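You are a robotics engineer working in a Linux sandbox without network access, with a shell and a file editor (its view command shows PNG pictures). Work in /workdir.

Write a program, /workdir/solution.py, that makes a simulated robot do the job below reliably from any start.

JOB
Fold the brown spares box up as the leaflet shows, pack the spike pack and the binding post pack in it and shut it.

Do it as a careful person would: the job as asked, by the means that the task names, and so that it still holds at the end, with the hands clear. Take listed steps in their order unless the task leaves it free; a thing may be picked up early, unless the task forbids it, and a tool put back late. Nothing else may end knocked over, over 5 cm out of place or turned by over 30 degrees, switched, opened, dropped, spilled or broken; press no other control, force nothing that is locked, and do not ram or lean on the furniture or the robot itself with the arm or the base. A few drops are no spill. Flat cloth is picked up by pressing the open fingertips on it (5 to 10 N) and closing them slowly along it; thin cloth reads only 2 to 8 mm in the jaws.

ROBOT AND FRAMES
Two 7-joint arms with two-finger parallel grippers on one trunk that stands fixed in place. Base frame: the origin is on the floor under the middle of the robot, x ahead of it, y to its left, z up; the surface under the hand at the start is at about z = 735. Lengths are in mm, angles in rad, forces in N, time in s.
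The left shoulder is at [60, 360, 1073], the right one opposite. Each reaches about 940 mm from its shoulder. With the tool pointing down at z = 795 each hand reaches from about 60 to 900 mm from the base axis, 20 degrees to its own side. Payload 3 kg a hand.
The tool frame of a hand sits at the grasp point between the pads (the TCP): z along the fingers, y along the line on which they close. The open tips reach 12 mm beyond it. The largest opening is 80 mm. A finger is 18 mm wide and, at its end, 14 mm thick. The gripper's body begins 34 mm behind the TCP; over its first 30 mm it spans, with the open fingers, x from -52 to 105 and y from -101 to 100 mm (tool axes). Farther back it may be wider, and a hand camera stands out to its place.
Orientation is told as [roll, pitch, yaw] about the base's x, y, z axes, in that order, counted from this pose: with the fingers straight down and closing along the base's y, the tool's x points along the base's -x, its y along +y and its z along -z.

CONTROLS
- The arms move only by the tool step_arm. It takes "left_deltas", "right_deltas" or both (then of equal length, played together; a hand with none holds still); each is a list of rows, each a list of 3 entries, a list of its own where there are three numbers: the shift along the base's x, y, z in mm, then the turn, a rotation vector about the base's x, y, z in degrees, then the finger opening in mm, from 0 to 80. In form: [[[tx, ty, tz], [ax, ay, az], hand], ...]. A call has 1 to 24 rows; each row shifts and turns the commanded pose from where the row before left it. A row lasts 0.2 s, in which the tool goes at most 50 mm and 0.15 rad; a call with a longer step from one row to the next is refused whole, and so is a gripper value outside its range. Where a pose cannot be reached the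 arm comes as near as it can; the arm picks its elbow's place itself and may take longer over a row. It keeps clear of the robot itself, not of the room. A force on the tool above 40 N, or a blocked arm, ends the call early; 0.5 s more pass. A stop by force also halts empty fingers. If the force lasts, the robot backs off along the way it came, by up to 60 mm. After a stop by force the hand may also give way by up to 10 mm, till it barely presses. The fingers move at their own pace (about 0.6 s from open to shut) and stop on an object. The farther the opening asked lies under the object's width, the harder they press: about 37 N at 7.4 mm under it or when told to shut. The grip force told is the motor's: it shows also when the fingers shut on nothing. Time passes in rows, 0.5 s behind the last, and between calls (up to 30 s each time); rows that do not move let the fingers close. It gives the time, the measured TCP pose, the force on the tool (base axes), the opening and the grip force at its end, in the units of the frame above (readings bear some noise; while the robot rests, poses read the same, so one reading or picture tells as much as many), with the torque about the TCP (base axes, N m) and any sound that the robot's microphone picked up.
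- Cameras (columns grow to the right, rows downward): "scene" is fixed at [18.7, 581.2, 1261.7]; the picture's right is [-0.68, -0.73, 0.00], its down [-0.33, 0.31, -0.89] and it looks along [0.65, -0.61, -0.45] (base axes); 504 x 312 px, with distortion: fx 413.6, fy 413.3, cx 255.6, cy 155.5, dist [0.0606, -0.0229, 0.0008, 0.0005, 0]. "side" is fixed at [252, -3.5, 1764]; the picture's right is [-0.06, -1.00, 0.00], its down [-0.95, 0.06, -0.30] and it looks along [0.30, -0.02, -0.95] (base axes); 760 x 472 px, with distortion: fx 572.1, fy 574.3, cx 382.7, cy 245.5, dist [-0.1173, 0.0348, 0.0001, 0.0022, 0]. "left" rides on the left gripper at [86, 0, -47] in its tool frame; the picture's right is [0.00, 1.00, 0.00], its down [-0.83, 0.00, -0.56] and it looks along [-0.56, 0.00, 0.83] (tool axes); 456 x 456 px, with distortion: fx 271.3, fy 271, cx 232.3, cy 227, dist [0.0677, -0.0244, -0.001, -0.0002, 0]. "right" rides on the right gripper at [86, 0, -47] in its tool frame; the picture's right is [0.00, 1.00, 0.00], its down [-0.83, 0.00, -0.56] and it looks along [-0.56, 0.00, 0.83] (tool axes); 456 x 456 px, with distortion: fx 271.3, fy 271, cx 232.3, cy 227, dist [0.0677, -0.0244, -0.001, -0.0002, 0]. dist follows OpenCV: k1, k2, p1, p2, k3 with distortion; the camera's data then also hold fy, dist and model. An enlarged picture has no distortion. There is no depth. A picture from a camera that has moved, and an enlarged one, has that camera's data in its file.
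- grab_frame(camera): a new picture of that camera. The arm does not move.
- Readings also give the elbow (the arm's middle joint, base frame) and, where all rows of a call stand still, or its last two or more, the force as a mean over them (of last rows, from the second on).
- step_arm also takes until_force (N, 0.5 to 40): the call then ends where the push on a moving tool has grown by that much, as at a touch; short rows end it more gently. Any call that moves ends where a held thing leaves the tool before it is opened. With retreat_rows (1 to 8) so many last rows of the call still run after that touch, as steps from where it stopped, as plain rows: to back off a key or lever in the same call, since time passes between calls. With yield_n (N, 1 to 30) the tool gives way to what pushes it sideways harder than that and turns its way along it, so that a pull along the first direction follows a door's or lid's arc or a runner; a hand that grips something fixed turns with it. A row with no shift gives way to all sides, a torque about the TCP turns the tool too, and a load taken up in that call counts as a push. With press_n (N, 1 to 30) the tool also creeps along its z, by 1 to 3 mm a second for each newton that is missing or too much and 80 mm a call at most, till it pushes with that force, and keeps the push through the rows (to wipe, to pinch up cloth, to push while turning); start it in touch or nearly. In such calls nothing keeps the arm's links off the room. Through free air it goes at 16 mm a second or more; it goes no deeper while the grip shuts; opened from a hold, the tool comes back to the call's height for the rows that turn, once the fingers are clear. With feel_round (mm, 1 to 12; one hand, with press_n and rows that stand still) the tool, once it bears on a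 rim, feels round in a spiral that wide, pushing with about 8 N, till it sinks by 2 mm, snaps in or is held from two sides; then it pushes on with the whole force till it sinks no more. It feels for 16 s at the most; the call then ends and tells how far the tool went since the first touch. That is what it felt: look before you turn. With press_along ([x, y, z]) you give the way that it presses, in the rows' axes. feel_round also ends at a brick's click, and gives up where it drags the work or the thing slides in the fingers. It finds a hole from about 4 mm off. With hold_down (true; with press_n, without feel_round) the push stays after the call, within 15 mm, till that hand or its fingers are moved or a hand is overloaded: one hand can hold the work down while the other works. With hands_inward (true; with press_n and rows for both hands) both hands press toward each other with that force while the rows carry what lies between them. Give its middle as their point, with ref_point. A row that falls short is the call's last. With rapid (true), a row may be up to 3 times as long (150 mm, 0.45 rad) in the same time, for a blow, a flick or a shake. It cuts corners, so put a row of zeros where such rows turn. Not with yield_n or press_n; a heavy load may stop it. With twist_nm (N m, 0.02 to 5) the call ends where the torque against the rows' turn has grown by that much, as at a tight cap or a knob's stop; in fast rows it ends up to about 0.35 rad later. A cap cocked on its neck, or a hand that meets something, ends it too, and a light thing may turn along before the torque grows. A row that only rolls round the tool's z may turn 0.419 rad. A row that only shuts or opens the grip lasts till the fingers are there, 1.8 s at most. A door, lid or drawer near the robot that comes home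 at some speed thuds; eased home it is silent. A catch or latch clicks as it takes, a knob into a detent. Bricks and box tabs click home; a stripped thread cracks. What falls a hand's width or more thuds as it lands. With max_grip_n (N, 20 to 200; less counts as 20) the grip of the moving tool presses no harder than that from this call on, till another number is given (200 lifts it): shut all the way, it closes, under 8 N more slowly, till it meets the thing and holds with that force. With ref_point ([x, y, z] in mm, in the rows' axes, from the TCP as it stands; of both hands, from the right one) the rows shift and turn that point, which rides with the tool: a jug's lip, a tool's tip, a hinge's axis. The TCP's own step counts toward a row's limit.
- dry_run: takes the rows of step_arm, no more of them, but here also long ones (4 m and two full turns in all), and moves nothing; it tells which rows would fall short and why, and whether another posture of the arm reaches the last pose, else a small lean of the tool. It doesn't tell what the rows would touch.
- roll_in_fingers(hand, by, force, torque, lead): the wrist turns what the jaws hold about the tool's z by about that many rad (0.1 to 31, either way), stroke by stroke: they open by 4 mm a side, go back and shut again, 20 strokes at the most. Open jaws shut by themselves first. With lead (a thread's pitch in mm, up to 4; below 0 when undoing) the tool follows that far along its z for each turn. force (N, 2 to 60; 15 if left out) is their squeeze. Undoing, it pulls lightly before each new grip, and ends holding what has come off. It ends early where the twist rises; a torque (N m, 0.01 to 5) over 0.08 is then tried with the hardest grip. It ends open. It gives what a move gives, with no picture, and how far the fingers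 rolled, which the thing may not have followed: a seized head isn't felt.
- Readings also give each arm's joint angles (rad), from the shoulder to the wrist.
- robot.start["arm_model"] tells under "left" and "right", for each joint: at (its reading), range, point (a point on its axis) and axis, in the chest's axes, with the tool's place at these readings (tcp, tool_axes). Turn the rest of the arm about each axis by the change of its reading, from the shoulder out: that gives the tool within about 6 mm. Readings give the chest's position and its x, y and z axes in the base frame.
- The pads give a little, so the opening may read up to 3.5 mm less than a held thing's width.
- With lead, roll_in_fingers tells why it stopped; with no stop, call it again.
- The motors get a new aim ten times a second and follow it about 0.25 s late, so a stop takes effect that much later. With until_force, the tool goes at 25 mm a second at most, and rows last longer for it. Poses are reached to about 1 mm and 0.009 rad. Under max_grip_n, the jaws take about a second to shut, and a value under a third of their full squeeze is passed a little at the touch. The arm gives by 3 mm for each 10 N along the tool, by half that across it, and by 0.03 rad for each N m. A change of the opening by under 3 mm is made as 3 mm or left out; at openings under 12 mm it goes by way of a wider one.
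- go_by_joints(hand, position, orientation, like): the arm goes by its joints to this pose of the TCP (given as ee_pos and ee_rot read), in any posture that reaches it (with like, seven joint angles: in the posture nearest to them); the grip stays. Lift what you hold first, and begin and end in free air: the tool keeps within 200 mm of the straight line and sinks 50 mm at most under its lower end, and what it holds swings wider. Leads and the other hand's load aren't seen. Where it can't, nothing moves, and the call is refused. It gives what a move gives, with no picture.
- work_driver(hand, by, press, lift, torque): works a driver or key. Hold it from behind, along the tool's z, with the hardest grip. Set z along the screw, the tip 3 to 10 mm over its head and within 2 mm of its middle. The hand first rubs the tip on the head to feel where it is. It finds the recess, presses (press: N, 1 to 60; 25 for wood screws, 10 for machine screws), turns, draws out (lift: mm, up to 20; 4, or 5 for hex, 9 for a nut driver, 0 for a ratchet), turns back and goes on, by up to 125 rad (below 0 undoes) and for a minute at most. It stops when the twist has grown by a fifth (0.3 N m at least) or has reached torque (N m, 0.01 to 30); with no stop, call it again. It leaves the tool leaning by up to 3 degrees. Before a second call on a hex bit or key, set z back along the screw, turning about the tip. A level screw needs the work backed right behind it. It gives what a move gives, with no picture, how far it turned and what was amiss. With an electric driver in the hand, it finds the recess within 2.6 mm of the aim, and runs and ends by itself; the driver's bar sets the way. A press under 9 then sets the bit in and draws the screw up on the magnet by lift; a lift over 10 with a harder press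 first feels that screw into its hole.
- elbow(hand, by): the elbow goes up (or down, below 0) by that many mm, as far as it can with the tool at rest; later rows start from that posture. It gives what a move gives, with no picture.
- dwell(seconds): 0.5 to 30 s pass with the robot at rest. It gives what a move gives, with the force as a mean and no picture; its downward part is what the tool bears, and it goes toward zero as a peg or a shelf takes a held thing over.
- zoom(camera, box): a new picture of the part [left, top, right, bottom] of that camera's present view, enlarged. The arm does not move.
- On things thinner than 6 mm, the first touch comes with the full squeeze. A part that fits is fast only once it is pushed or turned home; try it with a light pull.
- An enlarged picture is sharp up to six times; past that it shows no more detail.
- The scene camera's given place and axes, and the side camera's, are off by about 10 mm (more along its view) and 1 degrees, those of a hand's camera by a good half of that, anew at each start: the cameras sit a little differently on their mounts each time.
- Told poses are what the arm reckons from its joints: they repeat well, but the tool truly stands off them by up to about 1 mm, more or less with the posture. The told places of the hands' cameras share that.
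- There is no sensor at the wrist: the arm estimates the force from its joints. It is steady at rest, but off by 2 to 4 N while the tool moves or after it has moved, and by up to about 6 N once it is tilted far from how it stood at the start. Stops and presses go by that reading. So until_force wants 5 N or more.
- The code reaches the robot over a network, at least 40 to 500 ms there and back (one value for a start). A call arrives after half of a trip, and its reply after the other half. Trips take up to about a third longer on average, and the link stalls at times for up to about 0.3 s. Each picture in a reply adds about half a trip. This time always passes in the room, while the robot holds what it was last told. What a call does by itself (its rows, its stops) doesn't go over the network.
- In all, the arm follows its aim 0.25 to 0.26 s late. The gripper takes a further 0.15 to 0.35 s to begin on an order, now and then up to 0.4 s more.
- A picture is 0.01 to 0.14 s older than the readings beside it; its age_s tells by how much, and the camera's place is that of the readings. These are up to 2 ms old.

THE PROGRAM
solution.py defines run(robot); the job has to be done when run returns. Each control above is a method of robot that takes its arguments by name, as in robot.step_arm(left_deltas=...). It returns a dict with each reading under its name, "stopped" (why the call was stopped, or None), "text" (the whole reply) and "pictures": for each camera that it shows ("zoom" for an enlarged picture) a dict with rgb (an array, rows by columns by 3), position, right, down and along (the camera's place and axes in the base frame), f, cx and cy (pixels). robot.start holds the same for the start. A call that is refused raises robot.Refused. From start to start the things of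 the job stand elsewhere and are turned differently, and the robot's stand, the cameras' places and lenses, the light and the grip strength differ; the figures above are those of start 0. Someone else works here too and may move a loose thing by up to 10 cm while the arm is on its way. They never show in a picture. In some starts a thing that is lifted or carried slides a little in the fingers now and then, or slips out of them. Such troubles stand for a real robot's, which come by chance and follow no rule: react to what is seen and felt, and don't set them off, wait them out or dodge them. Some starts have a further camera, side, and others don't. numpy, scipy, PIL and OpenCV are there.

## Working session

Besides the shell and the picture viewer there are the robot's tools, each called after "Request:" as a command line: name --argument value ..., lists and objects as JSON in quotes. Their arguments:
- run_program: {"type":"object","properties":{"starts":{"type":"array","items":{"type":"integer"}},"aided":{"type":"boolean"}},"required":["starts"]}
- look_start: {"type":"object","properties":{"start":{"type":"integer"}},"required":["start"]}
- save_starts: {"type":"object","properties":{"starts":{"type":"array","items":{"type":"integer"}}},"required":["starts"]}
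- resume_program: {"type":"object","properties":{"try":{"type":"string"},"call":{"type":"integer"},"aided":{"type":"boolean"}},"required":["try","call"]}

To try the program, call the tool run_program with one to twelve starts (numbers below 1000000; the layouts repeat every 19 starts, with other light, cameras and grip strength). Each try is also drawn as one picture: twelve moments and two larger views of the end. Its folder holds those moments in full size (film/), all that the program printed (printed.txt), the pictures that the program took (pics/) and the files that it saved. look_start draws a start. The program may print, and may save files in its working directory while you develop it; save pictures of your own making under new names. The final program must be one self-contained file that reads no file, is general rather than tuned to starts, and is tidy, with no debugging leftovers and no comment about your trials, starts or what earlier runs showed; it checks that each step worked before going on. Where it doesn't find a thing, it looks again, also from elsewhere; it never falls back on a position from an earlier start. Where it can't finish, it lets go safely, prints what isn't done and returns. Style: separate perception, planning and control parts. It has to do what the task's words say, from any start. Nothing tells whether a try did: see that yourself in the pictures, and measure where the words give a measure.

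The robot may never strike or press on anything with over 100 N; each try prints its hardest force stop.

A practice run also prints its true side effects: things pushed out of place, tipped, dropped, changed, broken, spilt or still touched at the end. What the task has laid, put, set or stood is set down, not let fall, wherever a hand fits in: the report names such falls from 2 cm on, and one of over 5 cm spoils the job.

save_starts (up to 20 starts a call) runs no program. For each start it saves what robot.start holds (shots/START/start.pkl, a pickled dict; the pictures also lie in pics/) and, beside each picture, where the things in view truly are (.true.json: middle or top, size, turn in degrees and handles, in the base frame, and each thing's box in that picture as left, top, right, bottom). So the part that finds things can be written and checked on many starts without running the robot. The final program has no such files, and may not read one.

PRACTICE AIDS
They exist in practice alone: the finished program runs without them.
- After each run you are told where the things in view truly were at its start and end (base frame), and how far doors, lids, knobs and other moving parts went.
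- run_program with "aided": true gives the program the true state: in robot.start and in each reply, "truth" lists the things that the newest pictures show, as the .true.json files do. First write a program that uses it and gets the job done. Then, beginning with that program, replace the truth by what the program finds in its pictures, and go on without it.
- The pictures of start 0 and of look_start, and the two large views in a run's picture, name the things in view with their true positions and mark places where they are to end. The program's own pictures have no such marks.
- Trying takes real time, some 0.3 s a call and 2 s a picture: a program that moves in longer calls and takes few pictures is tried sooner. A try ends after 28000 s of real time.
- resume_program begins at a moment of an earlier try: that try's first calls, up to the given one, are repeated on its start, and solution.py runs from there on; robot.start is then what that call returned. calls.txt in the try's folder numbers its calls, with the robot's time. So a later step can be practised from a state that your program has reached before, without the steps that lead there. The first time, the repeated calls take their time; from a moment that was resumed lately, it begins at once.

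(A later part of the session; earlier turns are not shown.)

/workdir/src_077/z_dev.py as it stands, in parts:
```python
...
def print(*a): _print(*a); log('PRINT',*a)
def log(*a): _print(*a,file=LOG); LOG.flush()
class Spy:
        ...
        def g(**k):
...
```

```bash
cd /workdir && cat > fb2.py <<'E'
import sys,re,glob,numpy as np
from scipy.spatial.transform import Rotation
DOWN=np.diag([-1.,1,-1])
def rd(d):
    R={}
    for b in open(d+'/texts.txt').read().split('==== ')[1:]:
        n=int(b.split('\n')[0]); R[n]={k:eval(v) for k,v in re.findall(r'^(\w[\w ]*): ([-\d\[][-\d\., \]\[]*)$',b,re.M)}
    return R
rows=[]
for d in sorted(sum([glob.glob(f'/workdir/runs/{a}*') for a in sys.argv[1:]],[])):
    X=rd(d); R=[]
    for l in open(d+'/log.txt'):
        m=re.match(r'\s*\[(\d+)\] \d+s ([LR])\((\S+?),(\S+?),(\S+?)\) F(\S+?),(\S+?),(\S+?) w(\d+) g(\d+) \|(.*)\| box (\S+) (\S+) (\S+)',l)
        if m: R.append((int(m[1]),m[2],*map(float,m.groups()[2:10]),dict((k,int(v)) for k,v in re.findall(r'(\w+)[=~](-?\d+)',m[11])),*map(float,m.groups()[11:])))
    for i in range(3,len(R)-2):
        a,b,c,e=R[i-1],R[i],R[i+1],R[i+2]
        if b[4]<6 and a[4]<6 and 50<b[8]<70 and c[4]>9 and b[7]>5 and a[7]>5:
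            k={(True,False):'FS',(False,False):'NS',(True,True):'FWG',(False,True):'NWG'}[(b[2]>0,b[3]<-100)] if abs(b[2])>50 else ('FL' if b[3]<0 else 'IW')
            out=dict(FS=(1,0),FWG=(1,0),NS=(-1,0),NWG=(-1,0),FL=(0,-1),IW=(0,1))[k]; o=Rotation.from_euler('z',b[-1],degrees=True).apply([*out,0])
            h={'L':'left','R':'right'}[b[1]]; t=np.cross(o,[0,0,1])
            def st(n):
                x=X[n]; z=(Rotation.from_euler('xyz',x[h+'_ee_rot']).as_matrix()@DOWN)[:,2]
                return np.degrees(np.arcsin(z@o)),np.dot(x[h+'_force'],o),x[h+'_force'][2],np.dot(x[h+'_torque'],t),x[h+'_opening'],x[h+'_grasp_force']
            z0=st(R[i-3][0]); s1=st(a[0]); s=st(b[0]); H,N,M=s[1]-z0[1],s[2]-z0[2],s[3]-z0[3]
            w=s[4]/2+3; No=N/2+(M*1000-H*10)/(2*w)
            rows.append((d.split('/')[-1][:3]+'_'+d.split('start')[-1],k,b[0],b[4],s[0],H,N,No,s1[4]-s[4],s[5],int(c[9]>1),e[10].get(k,0),abs(b[2] if abs(b[2])>50 else b[3])+s[4]/2,a[10].get(k,0)))
if __name__=='__main__':
    for k in('FS','NS','IW','FL','NWG','FWG'):
        for ok in(1,0):
            A=np.array([r[3:] for r in rows if r[1]==k and r[10]==ok],float)
            if len(A): print(k,'ok ' if ok else 'SLIP',len(A),' '.join(f'{n} {m:.1f}±{s:.1f}' for n,m,s in zip('z tilt H N Nout dw g _ rest pad'.split(),A.mean(0),A.std(0)) if n!='_'))
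    for r in rows:
        if r[1]=='FS': print(r[0],r[2],'z%.1f tilt%.1f H%.0f N%.0f Nout%.0f dw%.1f g%.0f ok%d rest%d pad%.1f pre%d'%r[3:])
E
python3 fb2.py 074 077
```

```text
FS ok  11 z 2.2±0.3 tilt -1.5±0.2 H 8.1±1.9 N 15.7±1.2 Nout 0.4±2.6 dw 0.8±0.6 g 12.7±2.5 rest 17.6±2.3 pad 141.9±0.4
FS SLIP 17 z 2.1±0.4 tilt -1.5±0.2 H 10.0±1.7 N 15.8±1.4 Nout -1.1±2.3 dw 0.8±0.9 g 11.4±1.6 rest 5.0±4.3 pad 141.8±0.5
NS ok  12 z 1.8±0.2 tilt -2.1±0.3 H 8.9±1.7 N 15.1±2.6 Nout 0.1±2.3 dw 0.8±0.6 g 12.5±2.4 rest 15.9±0.5 pad 142.0±0.5
NS SLIP 7 z 1.8±0.2 tilt -2.0±0.2 H 6.7±1.1 N 12.9±2.7 Nout 1.9±2.7 dw 1.2±0.8 g 10.3±1.5 rest 8.4±2.7 pad 142.2±0.4
IW ok  18 z 1.8±0.3 tilt -1.8±0.1 H 10.2±1.9 N 17.3±1.4 Nout 3.4±2.6 dw 1.0±0.8 g 11.5±1.8 rest 4.2±0.7 pad 193.2±0.4
IW SLIP 2 z 1.9±0.0 tilt -1.9±0.0 H 10.0±0.7 N 16.9±1.8 Nout 2.9±0.7 dw 0.4±0.0 g 10.9±1.2 rest 0.0±0.0 pad 193.7±0.1
FL ok  16 z 1.8±0.3 tilt -2.0±0.1 H 9.9±1.7 N 15.9±1.6 Nout 1.4±2.4 dw 0.8±0.6 g 12.7±1.3 rest 12.6±0.5 pad 342.9±0.5
FL SLIP 2 z 1.9±0.1 tilt -1.9±0.1 H 10.2±0.7 N 16.1±0.8 Nout 1.8±0.5 dw 0.4±0.1 g 11.4±0.3 rest 9.0±0.0 pad 342.8±0.5
NWG ok  17 z 1.8±0.2 tilt -2.1±0.1 H 7.7±1.6 N 13.3±1.6 Nout 1.7±3.6 dw 1.3±0.6 g 11.1±1.6 rest 12.8±0.5 pad 129.7±0.5
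NWG SLIP 3 z 1.9±0.2 tilt -2.0±0.2 H 5.0±1.9 N 12.9±0.2 Nout 4.6±1.4 dw 2.5±1.5 g 7.8±3.1 rest 2.0±2.8 pad 129.9±0.2
FWG ok  12 z 2.0±0.3 tilt -1.6±0.2 H 8.2±1.6 N 15.0±1.3 Nout -0.1±2.7 dw 0.8±0.6 g 12.3±1.7 rest 13.3±0.7 pad 129.5±0.4
FWG SLIP 8 z 1.9±0.2 tilt -1.6±0.1 H 8.2±2.2 N 15.9±1.4 Nout 0.1±1.5 dw 0.7±0.5 g 13.4±0.9 rest 6.0±3.7 pad 129.2±0.3
074_11 53 z2.3 tilt-1.3 H9 N16 Nout-2 dw0.6 g16 ok1 rest17 pad142.1 pre0
074_19 36 z2.3 tilt-1.6 H6 N16 Nout1 dw0.5 g13 ok1 rest16 pad142.4 pre0
074_23 38 z2.4 tilt-1.5 H11 N16 Nout-3 dw1.9 g17 ok1 rest16 pad141.5 pre0
074_35 36 z1.9 tilt-1.7 H8 N18 Nout-0 dw0.3 g13 ok0 rest10 pad141.9 pre0
074_36 70 z1.8 tilt-1.3 H8 N14 Nout-0 dw0.3 g13 ok0 rest5 pad141.1 pre0
074_36 84 z1.7 tilt-1.5 H8 N16 Nout-0 dw0.3 g10 ok1 rest22 pad141.8 pre5
074_37 54 z1.7 tilt-1.8 H7 N16 Nout-1 dw0.4 g10 ok1 rest15 pad141.7 pre0
077_114 37 z2.2 tilt-1.5 H7 N15 Nout-2 dw1.2 g11 ok1 rest17 pad141.3 pre0
077_115 70 z2.1 tilt-1.6 H9 N14 Nout1 dw1.1 g14 ok1 rest17 pad141.8 pre0
077_116 67 z2.0 tilt-1.6 H10 N16 Nout-4 dw0.3 g10 ok0 rest0 pad141.0 pre0
077_116 81 z2.0 tilt-1.5 H8 N15 Nout1 dw0.3 g11 ok0 rest0 pad141.3 pre0
077_116 95 z1.9 tilt-1.5 H9 N17 Nout2 dw0.2 g8 ok0 rest0 pad141.8 pre0
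077_116 109 z1.7 tilt-1.5 H11 N18 Nout1 dw0.2 g11 ok0 rest0 pad141.1 pre0
077_116 123 z1.7 tilt-1.5 H9 N14 Nout1 dw0.2 g12 ok1 rest17 pad141.6 pre2
077_117 36 z2.3 tilt-1.4 H10 N17 Nout1 dw0.4 g13 ok0 rest5 pad141.9 pre0
077_117 50 z2.3 tilt-1.3 H8 N15 Nout-0 dw0.4 g10 ok1 rest22 pad141.9 pre6
077_119 89 z2.2 tilt-1.4 H11 N15 Nout-0 dw0.5 g14 ok0 rest4 pad142.1 pre0
077_119 103 z2.2 tilt-1.3 H10 N16 Nout0 dw0.1 g15 ok0 rest9 pad141.3 pre5
077_122 53 z2.2 tilt-1.7 H4 N19 Nout6 dw0.5 g11 ok1 rest16 pad142.4 pre0
077_123 53 z1.9 tilt-1.3 H10 N14 Nout-0 dw2.2 g11 ok0 rest0 pad141.9 pre0
077_123 67 z1.8 tilt-1.5 H14 N15 Nout-5 dw2.8 g10 ok0 rest9 pad141.9 pre0
077_124 53 z2.1 tilt-1.5 H9 N15 Nout1 dw0.2 g12 ok0 rest11 pad141.9 pre0
077_126 68 z2.8 tilt-1.4 H13 N14 Nout-5 dw2.6 g10 ok0 rest0 pad142.9 pre0
077_126 82 z3.1 tilt-0.8 H11 N16 Nout0 dw2.2 g12 ok0 rest3 pad142.1 pre0
077_126 96 z2.8 tilt-1.0 H11 N16 Nout4 dw1.9 g16 ok1 rest19 pad142.4 pre4
077_127 54 z1.7 tilt-1.8 H10 N15 Nout-3 dw0.3 g12 ok0 rest9 pad141.8 pre0
077_129 53 z2.1 tilt-1.5 H10 N16 Nout-4 dw0.4 g10 ok0 rest9 pad141.8 pre0
077_25 52 z1.9 tilt-1.6 H8 N18 Nout-1 dw0.1 g9 ok0 rest11 pad141.9 pre0
```

```bash
cd /workdir && wc -l src/*.py && cat build.py
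```

```text
  206 src/a_model.py
  300 src/b_see.py
  458 src/c_plan.py
  164 src/d_ctl.py
  569 src/e_job.py
   99 src/z_dev.py
 1796 total
"""python3 build.py final | dev [last] | resume RUN STEP [last]"""
import sys,pickle,zlib,base64,glob
parts=['a_model','b_see','c_plan','d_ctl','e_job']
s=''.join(open(f'/workdir/src/{p}.py').read().rstrip('\n')+'\n\n\n' for p in parts).rstrip('\n')+'\n'
open('/workdir/core.py','w').write(s)
mode=sys.argv[1]
if mode!='final':
    res=None; a=sys.argv[2:]
    if mode=='resume':
        d=glob.glob(f'/workdir/runs/{a[0]}*')[0]; i,n,st=pickle.load(open(f'{d}/state{a[1]}.pkl','rb')); a=a[2:]
        res=(i,n,base64.b64encode(zlib.compress(pickle.dumps(st))).decode()); print('try',d.split('/')[-1],'call',n)
    s+=open('/workdir/src/z_dev.py').read()+f'\nLAST={int(a[0]) if a else 99}\nRESUME={res!r}\n'
    import os
    if os.path.exists('/workdir/src/zz_extra.py'): s+=open('/workdir/src/zz_extra.py').read()
open('/workdir/solution.py','w').write(s); compile(s,'solution.py','exec')
```

```bash
cd /workdir && cat src/c_plan.py
```

```text
# ======================================================================== planning

Stroke = namedtuple('Stroke', 'poses step turn push rest wait guard in_air',
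                    defaults=(40.0, 8.0, None, 0, 0.0, None, False))
Stroke.__doc__ = """Poses walked in one go, at most step mm and turn degrees a row.

push: the force that the tool is to put on the work; rest: still rows behind them; wait: seconds behind them;
guard: the force that ends the stroke; in_air: it ends clear of everything."""

REACH = 765.0
ROOM_TO_DRIFT = 22.0
FINGER = 15.0
CREEP_TIME = 8.0
WRIST_GIVE = 1.3
PINCH_HEIGHT = 14.5
WALL_HEIGHT = WALL + CARD


def flight(*poses, step=40.0):
    return Stroke(poses, step, in_air=True)


def gripping(opening, rest=0, wait=0.0):
    return Stroke([Pose(grip=opening)], rest=rest, wait=wait)


def tool(point, axes, grip=None, at=(0, 0, TIP)):
    """The pose that puts this point of the tool, by default the middle between its tips, on that point."""
    return Pose(vec(*point) - axes @ vec(*at), axes, grip)


def outward(hand, lean=0.0):
    """Fingers down and closing along X; the camera, and the lean, are away from the other hand."""
    sign = -1 if hand == 'left' else 1
    return rot('x', sign * lean) @ rot('z', sign * 90) @ DOWN


def ray(angle):
    """The direction, as (inward, up), of a panel that is folded by this angle."""
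    return vec(-cos(angle), sin(angle))


def outer_face(*links):
    """The spot on the outside of a chain of panels; each link is (length, fold)."""
    spot, angle = vec(0, CARD / 2), 0.0
    for length, fold in links:
        angle += fold
        spot = spot + length * ray(angle)
    return spot + CARD / 2 * ray(angle - 90)


def stretch(hand, point):
    return math.dist(SHOULDER[hand], point[:2])


class Crease(namedtuple('Crease', 'hinge inward length axes behind first_bend opening', defaults=(14.0, 36.0, 50.0))):
    """A crease on the bench and a hand that closes across it. Spots are (inward of the hinge, up).

    In the first bend the inner finger stands so far behind the crease; the panel is folded on with this opening."""

    def outer_pad(self, spot, opening, tilt=0.0):
        inward = vec(*self.inward, 0)
        turn = rot(np.cross(UP, inward), tilt)
        middle = vec(*self.hinge, spot[1]) + inward * spot[0] + turn @ inward * opening / 2
        return tool(middle, turn @ self.axes, opening)

    def inner_pad(self, spot, opening):
        return self.outer_pad((spot[0] - opening, spot[1]), opening)

    def hover(self, height=70.0):
        return self.outer_pad((-self.length - 7, height), self.length + 14)


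def side_crease(sx):
    return Crease((sx * SIDE_X, 20), (-sx, 0), WALL, outward('right'), behind=11.0, first_bend=42.0, opening=80.0)


def wing_crease(sx):
    return Crease((sx * WING_X, -265), (-sx, 0), WING, outward('right'))


FLAP_CREASE = Crease((0, FLAP_Y), (0, 1), FLAP, DOWN)
INNER_WALL_CREASE = Crease((0, 141.5), (0, -1), 51.8, DOWN)

Hold = namedtuple('Hold', 'hand spot lean opening force')
INNER_WALL_HOLD = Hold('left', (0, 163), 5, 70, 21.0)
EARS_HOLD = Hold('right', (0, -125), 8, 80, 18.0)
WINGS_HOLD = Hold('left', (0, -142), 17, 80, 23.0)
LOOKOUT = {'left': tool((0, 140, 170), outward('left'), 80), 'right': tool((0, -225, 190), outward('right'), 80)}
HIGH_LOOKOUT = {'left': tool((0, 130, 300), outward('left'), 80), 'right': tool((0, -220, 300), outward('right'), 80)}
TRAY_LOOKOUT = tool((0, 40, 150), outward('left'), 80)
WING_LOOKOUT = tool((0, -310, 150), outward('right', 4), 80)
LID_LOOKOUT = tool((-130, 110, 150), rot('z', -45) @ rot('y', -25) @ DOWN, 80)
BEHIND_LID = tool((0, -370, 270), outward('right', 25), 72)
SEARCH_POINTS = ((420, 190), (560, 260), (560, 60), (330, 280), (330, 40), (680, 200))
SURVEY_POINTS = (((420, 190, 270), (420, -220, 270)), ((560, 120, 270), (560, -300, 270)),
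                 ((330, 100, 300), (330, -320, 300)))
CALIBRATION_POSES = ((tool((-90, 150, 130), DOWN), tool((-60, -200, 150), DOWN)),
                     (tool((-40, 120, 250), outward('left')), tool((0, -150, 120), outward('right'))),
                     (tool((-40, 130, 130), outward('left')), LOOKOUT['right']))


FRONT_RAISED, FRONT_LOCKED = (51, 33, 6), (90, 88, 92)
FRONT_UNROLLED = ((0, 0, 0), (8, 8, 5), (25, 15, 5), (50, 10, 6), FRONT_RAISED)
FRONT_ROLLED = (FRONT_RAISED, (52, 55, 10), (52, 57, 50), FRONT_LOCKED)
LID_STATES = ((0, 0), (10, 0), (17, 0), (24, 0), (31, 8), (38, 15), (24, 41), (46, 28), (50, 42), (53, 57), (68, 60),
              (83, 65), (85, 75), (87, 84), (88, 93))


def hold_pose(hold, height):
    """The open fingertips this high over the card."""
    return tool((*hold.spot, CARD + FINGER_HALF_WIDTH * sin(hold.lean) + height), outward(hold.hand, hold.lean),
                hold.opening)


def slide_poses(height):
    return {'left': tool((-35, 160, height), outward('left'), 40), 'right': tool((0, -120, height), outward('right'), 40)}


def work_place(place, edge, reaches):
    """The nearest square place at which the hands reach these points, clear of the bench's edge or well over it."""
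    x = edge + 170 if edge + 170 <= 620 else edge + 113
    rows = np.arange(-400.0, 200.0, 2.0)
    excess = [max(REACH, *[stretch(hand, (x + dx, y + dy)) for hand, dx, dy in reaches]) for y in rows]
    return Place(x, float(rows[np.argmin(10 * vec(*excess) + np.abs(rows - place.y))]), 0.0)


TRAY_REACHES = (('right', 113, 20), ('left', 110, 116), ('left', 24, 12))
LID_REACHES = (('left', 0, -128), ('right', 112, -265))


def plan_first_bend(crease):
    """Lift a flat panel's edge: one pad on the edge, the other finger pressing behind the crease, and tilt."""
    length, opening = crease.length, crease.length + crease.behind
    crease = crease._replace(hinge=vec(*crease.hinge) + crease.inward)
    inward = vec(*crease.inward, 0)
    push = 7.5 * inward - 18 * UP

    def beside(gap, height):
        return crease.outer_pad((-length - gap, height), opening, -2)

    def pinch(angle, squeeze=5.0):
        edge = outer_face((length, angle))
        rise, run = edge[1] - CARD, crease.behind + FINGER - edge[0]
        span = math.hypot(rise, run) - FINGER
        tilt = math.degrees(math.atan2(rise, run if rise > 0 else opening))
        position = crease.outer_pad(edge + (0, 0.9), span, tilt).position
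        return Pose(position, crease.outer_pad(edge, span, tilt + WRIST_GIVE).axes, span - squeeze)

    top = pinch(crease.first_bend).position
    return [flight(beside(6, 45), beside(6, 8), step=25),
            Stroke([beside(6, 0.5), beside(0, 0.5)], 3),
            Stroke([pinch(0, 0)], 3, push=push),
            Stroke([pinch(0)], push=push, rest=3),
            Stroke([pinch(angle) for angle in np.linspace(0, crease.first_bend, 5)[1:]], 3, 2, push=push, rest=3),
            Stroke([Pose(top + 3 * UP - 2 * inward), Pose(top + 4 * UP - 12 * inward)], 4),
            gripping(min(opening + 14, 80), rest=2)]


def plan_fold(crease, now, top):
    """Sweep a bent panel over with the outer pad and keep it there, as the card springs back a good third."""
    length = crease.length

    def spot(angle):
        if angle <= 90:
            return outer_face((length - 3.5 * math.sqrt(abs(cos(angle))), angle)) - (0, 7)
        return outer_face((length - 7 - 5 * min(1.0, (angle - 90) / 60), angle))

    def pad(place, tilt=0.0):
        return crease.outer_pad(place, crease.opening, tilt)

    first = max(14.0, now - 12)
    outside = (min(spot(first)[0], outer_face((length, now))[0]) - 8, spot(first)[1] - (2 if first < 20 else 0))
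    rising = [pad(spot(angle), -3) for angle in np.linspace(first, 82, 8)] if first < 82 else []
    return [flight(pad((outside[0], length + 18), -3), pad((outside[0], outside[1] + 16), -3), step=20),
            Stroke([pad(outside, -3)] + rising, 4),
            Stroke([pad(spot(angle)) for angle in np.linspace(90, min(top, 140), 6)], 5),
            Stroke([pad(spot(angle)) for angle in np.linspace(min(top, 140), top, 4)], 2, wait=CREEP_TIME),
            flight(*[pad(spot(angle)) for angle in np.arange(top, 89, -12)], pad((-22, length - 9)),
                   pad((-42, length - 12)), pad((-42, length + 28)), step=9)]


def ear_pose(hand, sx, sy, inward, beyond, opening=48, height=17):
    return tool((sx * (SIDE_X - inward), sy * (84 + beyond), height), outward(hand), opening)


def plan_ear(hand, sx, sy):
    """Turn an ear in with the outer pad, then pinch it against its side with the other one.

    A back ear is pinched closer: if it stood out behind, the back wall would jam under it."""
    def at(*spots):
        return [ear_pose(hand, sx, sy, *spot) for spot in spots]

    return [flight(*at((-18, 32, 64, 80), (-18, 32, 64)), step=25),
            Stroke(at((4, 40), (42, 40), (58, 24), (62, 6)), 7),
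            Stroke(at((58, 66), (-6, 66)), 15),
            Stroke(at((-6, 40), (-2, 14), (9, -2), (10, -24)), 7),
            gripping(27 if sy > 0 else 23, wait=CREEP_TIME),
            gripping(48, rest=2),
            flight(*at((10, -10), (10, 22), (10, 22, 48, 80)), step=12)]


def side_grip_pose(hand, x, height, grip=None):
    return tool((x, 30 if hand == 'left' else -55, height), outward(hand, 18), grip)


def plan_side_grip(hand):
    """Take the near side and bear down on it."""
    at = partial(side_grip_pose, hand)
    return [flight(at(-95, 85, 44), at(-95, 40), step=25), Stroke([at(-SIDE_X, 28)], 8),
            gripping(16, rest=3), gripping(0, rest=5), Stroke([at(-SIDE_X, 22 if hand == 'left' else 23)], 3, rest=2)]


def front_crease(x):
    return Crease((x, FRONT_Y), (0, -1), WALL, DOWN)


def on_inner_wall(wall, top, inner, radius):
    return outer_face((WALL, wall), (WALL_TOP, top), (radius, inner))


def plan_front_wall():
    """Ramp the front wall up by the inner wall's end, and bend the inner wall inward."""
    def pad(wall, bend, radius, tilt=0.0, x=24, short=0.0):
        spot = on_inner_wall(wall, bend / 2, bend / 2, radius) - short * ray(90 - tilt)
        return front_crease(x).outer_pad(spot, 70, -tilt)

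    def low(inward, height):
        return front_crease(0).outer_pad((inward, height), 70, -3)

    under_end = [pad(wall, bend, INNER_WALL, tilt, 0, 9) for wall, bend, tilt in
                 ((2, 20, 6), (7, 28, 15), (13, 34, 24), (20, 38, 25))]
    on_face = [pad(*args) for args in ((30, 42, 39, 25, 0), (40, 44, 38, 20, 8), (52, 46, 37, 10, 16), (62, 48, 36),
                                       (72, 48, 36), (85, 48, 36))]
    return [flight(low(-114, 20), step=25),
            Stroke([low(-114, 1.5), low(-104, 1.5)], 5),
            Stroke(under_end + on_face, 5),
            Stroke([pad(90, bend, 36) for bend in (55, 70, 85)], 5, wait=6),
            Stroke([pad(wall, bend, 36) for wall, bend in ((80, 70), (60, 55), (40, 35))], 12),
            flight(front_crease(24).inner_pad((-75, 125), 50), step=25)]


def closing(spot, slack):
    """The inner finger on this spot of the inner wall, the outer one on the front wall."""
    return Stroke([front_crease(24).inner_pad(spot, spot[0] + slack)], 4, rest=2)


def plan_roll_over():
    """Roll the inner wall over with the inner finger till the outer one backs the front wall."""
    crease = front_crease(24)
    by_heel = [crease.inner_pad(on_inner_wall(*args) - (FINGER, 0), 50) for args in
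               ((45, 38, 7, 36), (55, 44, 8, 36), (70, 53, 9, 36), (85, 64, 11, 37), (90, 72, 13, 37))]
    return [flight(crease.inner_pad((-75, 125), 50), crease.inner_pad((-75, 72), 50), step=25),
            Stroke(by_heel + [crease.inner_pad(on_inner_wall(90, 83, 15, 23), 50)], 5),
            *[closing(on_inner_wall(90, *args), 1.5) for args in ((93.5, 16.5, 25), (100, 25, 28))]]


def plan_take_over():
    """With the inner wall rolled over already: push the front wall up and bring the inner finger over it."""
    def pad(inward, height, opening=80):
        return front_crease(24).outer_pad((inward, height), opening)

    return [flight(pad(-60, 100), pad(-60, 36), step=25),
            Stroke([pad(-36, 36), pad(-16, 42), pad(-1.5, 45), pad(-1.5, 51)], 5),
            *[Stroke([pad(-1.5, 51, opening)], 4, rest=2) for opening in (66, 54, 44, 37)]]


def plan_fold_down():
    """Close the fingers step by step on their way down, till the tabs meet the floor."""
    return [*[closing(on_inner_wall(90, 98, *args), 2.5) for args in ((26, 33), (35, 39), (46, 42), (55, 42))],
            *[Stroke([wall_pinch(PINCH_HEIGHT, opening, 0, opening)], 4, rest=3) for opening in (22, 17, 12)]]


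def wall_pinch(height, span=10.0, tilt=1.0, grip=0.0):
    """The outer pad on the front wall, with the fingers this far apart."""
    return front_crease(24).outer_pad((-1.5, height), span, tilt)._replace(grip=grip)


def plan_tab_nudge(span):
    """Grip anew and rock outward: that lifts the tabs off the floor, and the walls close by a few mm."""
    return [Stroke([wall_pinch(PINCH_HEIGHT, span, -3, span + 3)], 4, rest=2),
            Stroke([wall_pinch(PINCH_HEIGHT, span, 3, span + 3)], 4, 4),
            gripping(0, rest=4),
            Stroke([wall_pinch(PINCH_HEIGHT + 1, span - closed, tilt) for closed, tilt in ((1, -1), (3, -6))], 4, 2, rest=4)]


def plan_tab_push():
    return [Stroke([wall_pinch(PINCH_HEIGHT, 10, tilt)], 4, 2, rest=3) for tilt in (-2, 3)] + [
        Stroke([wall_pinch(height)], 2, rest=3) for height in (11, 8, 5, 2, -1)]


def plan_front_grip(height):
    return [flight(wall_pinch(62, grip=44), step=25), Stroke([wall_pinch(height, grip=44)], 8, guard=14),
            gripping(16, rest=3), gripping(0, rest=4), Stroke([wall_pinch(height)], push=-20 * UP, step=3, rest=2)]


def seating_pose(height):
    return tool((0, EAR_Y, height), DOWN, 0)


def on_lid(wall, lid, radius=LID):
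    """A point in the middle of the lid's outside."""
    inward, up = outer_face((BACK_Y - LID_Y, wall), (radius, lid))
    return vec(0, BACK_Y + inward, up)


def wall_top_pose(height, lean):
    return tool((0, 92, height), outward('left', lean), 40, at=(FINGER_HALF_WIDTH, 0, TIP))


def plan_wall_top_hold(lean):
    return [flight(wall_top_pose(110, lean), wall_top_pose(60, lean), step=25), Stroke([wall_top_pose(48, lean)], 3)]


def plan_lid_lift(flap):
    """Take the standing flap, and lift lid and back wall by it far enough for a finger to get under the lid."""
    def at(wall, lid, fold, grip=None):
        point = on_lid(wall, lid) - vec(0, *CARD / 2 * ray(wall + lid - 90)) + vec(0, *18 * ray(wall + lid + fold))
        return tool(point, rot('x', 90 - wall - lid - fold) @ DOWN, grip)

    leaning = rot('x', 15) @ DOWN
    return [flight(tool((0, -330, 110), leaning, 50), tool((0, -318, 45), leaning), step=25),
            Stroke([at(0, 0, flap)], 8), gripping(0, rest=2),
            Stroke([at(*args) for args in ((4, 7, 72), (13, 11, 68), (24, 13, 63), (35, 14, 58), (46, 14, 54),
                                           (57, 14, 52))], 10, wait=CREEP_TIME),
            Stroke([at(44, 13, 54), at(31, 8, 54)], 10), gripping(40, rest=2),
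            flight(Pose(at(31, 8, 54).position + 60 * UP))]


def lid_push(point, tilt, overlap=0.0, yaw=85.0, edge=FINGER_HALF_WIDTH):
    """One finger of the open hand on this point of the lid, with the other one a little off the lid."""
    axes = rot('x', tilt) @ rot('z', yaw) @ rot('x', -4) @ DOWN
    return tool(point, axes, 72, at=(-edge, (72 + FINGER) / 2, TIP - overlap))


def plan_lid_raise():
    """Push the lid from behind till the back wall stands."""
    by_end = [lid_push(on_lid(wall, lid, 162), lean, 12) for wall, lid, lean in
              ((16, 10, 45), (23, 14, 41), (33, 17, 33), (46, 21, 23))]
    by_face = [lid_push(on_lid(*args), 15) for args in ((55, 25, 148), (68, 28, 140), (80, 30, 125), (90, 35, 110))]
    return [flight(lid_push((0, -340, 200), 30), lid_push((0, -312, 92), 45, 12), step=25),
            Stroke(by_end + by_face, 10)]


def plan_lid_release():
    """Let the standing back wall settle, and ease off it."""
    back = [lid_push(on_lid(*args), 15) for args in ((80, 30, 125), (68, 28, 140), (50, 20, 145), (32, 14, 150))]
    return [Stroke([Pose()], wait=3), Stroke(back, 12), flight(BEHIND_LID)]


def near_hinge(angle, yaw=85.0, edge=FINGER_HALF_WIDTH):
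    return lid_push(on_lid(89.5, angle - 89.5, 67 + edge), 22, 0, yaw, edge)


def plan_lid_takeover():
    """Slide down the lid to near its hinge, while the box still has its stop."""
    return [Stroke([near_hinge(128)], 5, 3)]


def plan_lid_lowering():
    """Bring the lid down till its wings are in, and turn the hand about its fingertip, as sliding drags the box."""
    return [Stroke([near_hinge(angle) for angle in range(134, 159, 6)], 5),
            Stroke([near_hinge(158, yaw, 0) for yaw in np.linspace(85, 0, 12)], 8, rest=1, in_air=True)]


def straddle(tilt, y=-89.5, height=44.0):
    """One finger backs the back wall; the other, on the lid, sets how far it is down."""
    return tool((0, y, height), rot('x', tilt) @ DOWN, 72, at=(0, -36, TIP))


def flap_push(y, height, lean):
    return tool((0, y, height), outward('left', lean), 40, at=(-FINGER_HALF_WIDTH, 0, TIP))


def plan_tucking():
    """The left hand sweeps the flap's tip behind the front wall, the right one lets the lid down."""
    sweep = [flap_push(*args) for args in ((100, 66, 0), (92, 64, 3), (84, 62, 8), (78, 61, 12), (73, 61, 12))]
    return [('right', [Stroke([straddle(29, -95, 43), straddle(29)], 3, 3)]),
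            ('left', [flight(flap_push(118, 110, 0), flap_push(112, 68, 0), step=25), Stroke(sweep, 3)]),
            ('right', [Stroke([straddle(tilt)], turn=2) for tilt in (25, 21, 17)]),
            ('left', [Stroke([flap_push(90, 64, 12)], 6)]),
            ('right', [Stroke([straddle(tilt)], turn=2) for tilt in (13, 9, 6)]),
            ('left', [flight(flap_push(130, 130, 12), step=30)]),
            ('right', [flight(straddle(6, -96, 52), step=4), flight(straddle(6, -96, 150))])]


def spot_in_box(others):
    """The corner of the floor that lies farthest from the packs that are in the box."""
    spots = [vec(x, y, 0) for y in (20, -35) for x in (31, -31)]
    return max(spots, key=lambda spot: min((math.dist(spot, other) for other in others), default=0))


def leaves_room_for_lid(points):
    """Whether these points lie inside of where the wings and the flap come down."""
    return bool(np.all(np.abs(points[:, :2] - (0, -6)) < (80, 76)))


def pack_pose(place, height, grip=None):
    """The left hand across a pack at this place. It leans toward its shoulder where the pack is far from it."""
    away = vec(*place[:2]) - SHOULDER['left']
    lean = rot((away[1], -away[0], 0), float(np.clip((np.linalg.norm(away) - REACH) / 4.5, 0, 22)))
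    return tool((place.x, place.y, height), lean @ rot('z', place.yaw) @ DOWN, grip)


def grasp_height(place, opening):
    """How high the middle of the tips has to stay for the lower finger to clear the bench."""
    rise = np.abs(pack_pose(place, 0).axes[2, :2]) @ (FINGER_HALF_WIDTH, opening / 2 + FINGER)
    return float(np.clip(rise + 1.5, 6, 15))


def facing_robot(place):
    """Of the two ways to name a pack's turn, the one with which the camera is toward the robot or the left."""
    return place._replace(yaw=wrap(place.yaw + 30, 180) - 30)


def gap_to(area, points):
    """How far these points stay outside a rectangle (half width, from, to); below 0 inside."""
    half, low, high = area
    return np.maximum(np.abs(points[..., 0]) - half, np.maximum(low - points[..., 1], points[..., 1] - high)).min(axis=-1)


BLANK_AREAS = ((155, -355, 155), (105, -355, 208))
FOLDING_AREAS = ((178, -380, 172), (105, -380, 232))
TRAY_AREA = (130, -380, 128)


def room_needed(now, tray_place, lid_place):
    """The areas, each with its frame, that the card and the fingers will pass over."""
    shares = np.linspace(0, 1, 6)
    return ([(now.toward(tray_place, share), area) for share in shares for area in BLANK_AREAS]
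            + [(tray_place, area) for area in FOLDING_AREAS]
            + [(tray_place.toward(lid_place, share), TRAY_AREA) for share in shares])


def pack_rim(name, place):
    length, width, _ = PACK_SIZE[name]
    return place.to_base(cuboid(np.linspace(-length / 2, length / 2, 4), (-width / 2, 0, width / 2), (0,)))


def room_left(rims, needed):
    return np.min([gap_to(area, frame.from_base(rims)) for frame, area in needed], axis=0)


def parking_place(name, place, needed, bench, others, farthest):
    """The nearest place for a pack that is out of the way, within reach, and with room for the hand round it."""
    places = [Place(x, y, yaw) for x in np.arange(bench.edge + 60, farthest, 12.0)
              for y in np.arange(-100.0, 460.0, 12.0) for yaw in (0.0, -90.0)]
    centres = vec(*[p[:2] for p in places])
    margins = [room_left(np.array([pack_rim(name, p) for p in places]), needed) - 18,
               REACH - 15 - np.linalg.norm(centres - SHOULDER['left'], axis=1),
               bench.room(centres) - 125,
               *[np.linalg.norm(centres - other[:2], axis=1) - 115 for other in others]]
    cost = np.linalg.norm(centres - place[:2], axis=1) - 20 * np.minimum(margins, 0).sum(axis=0)
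    return places[int(np.argmin(cost))]
```

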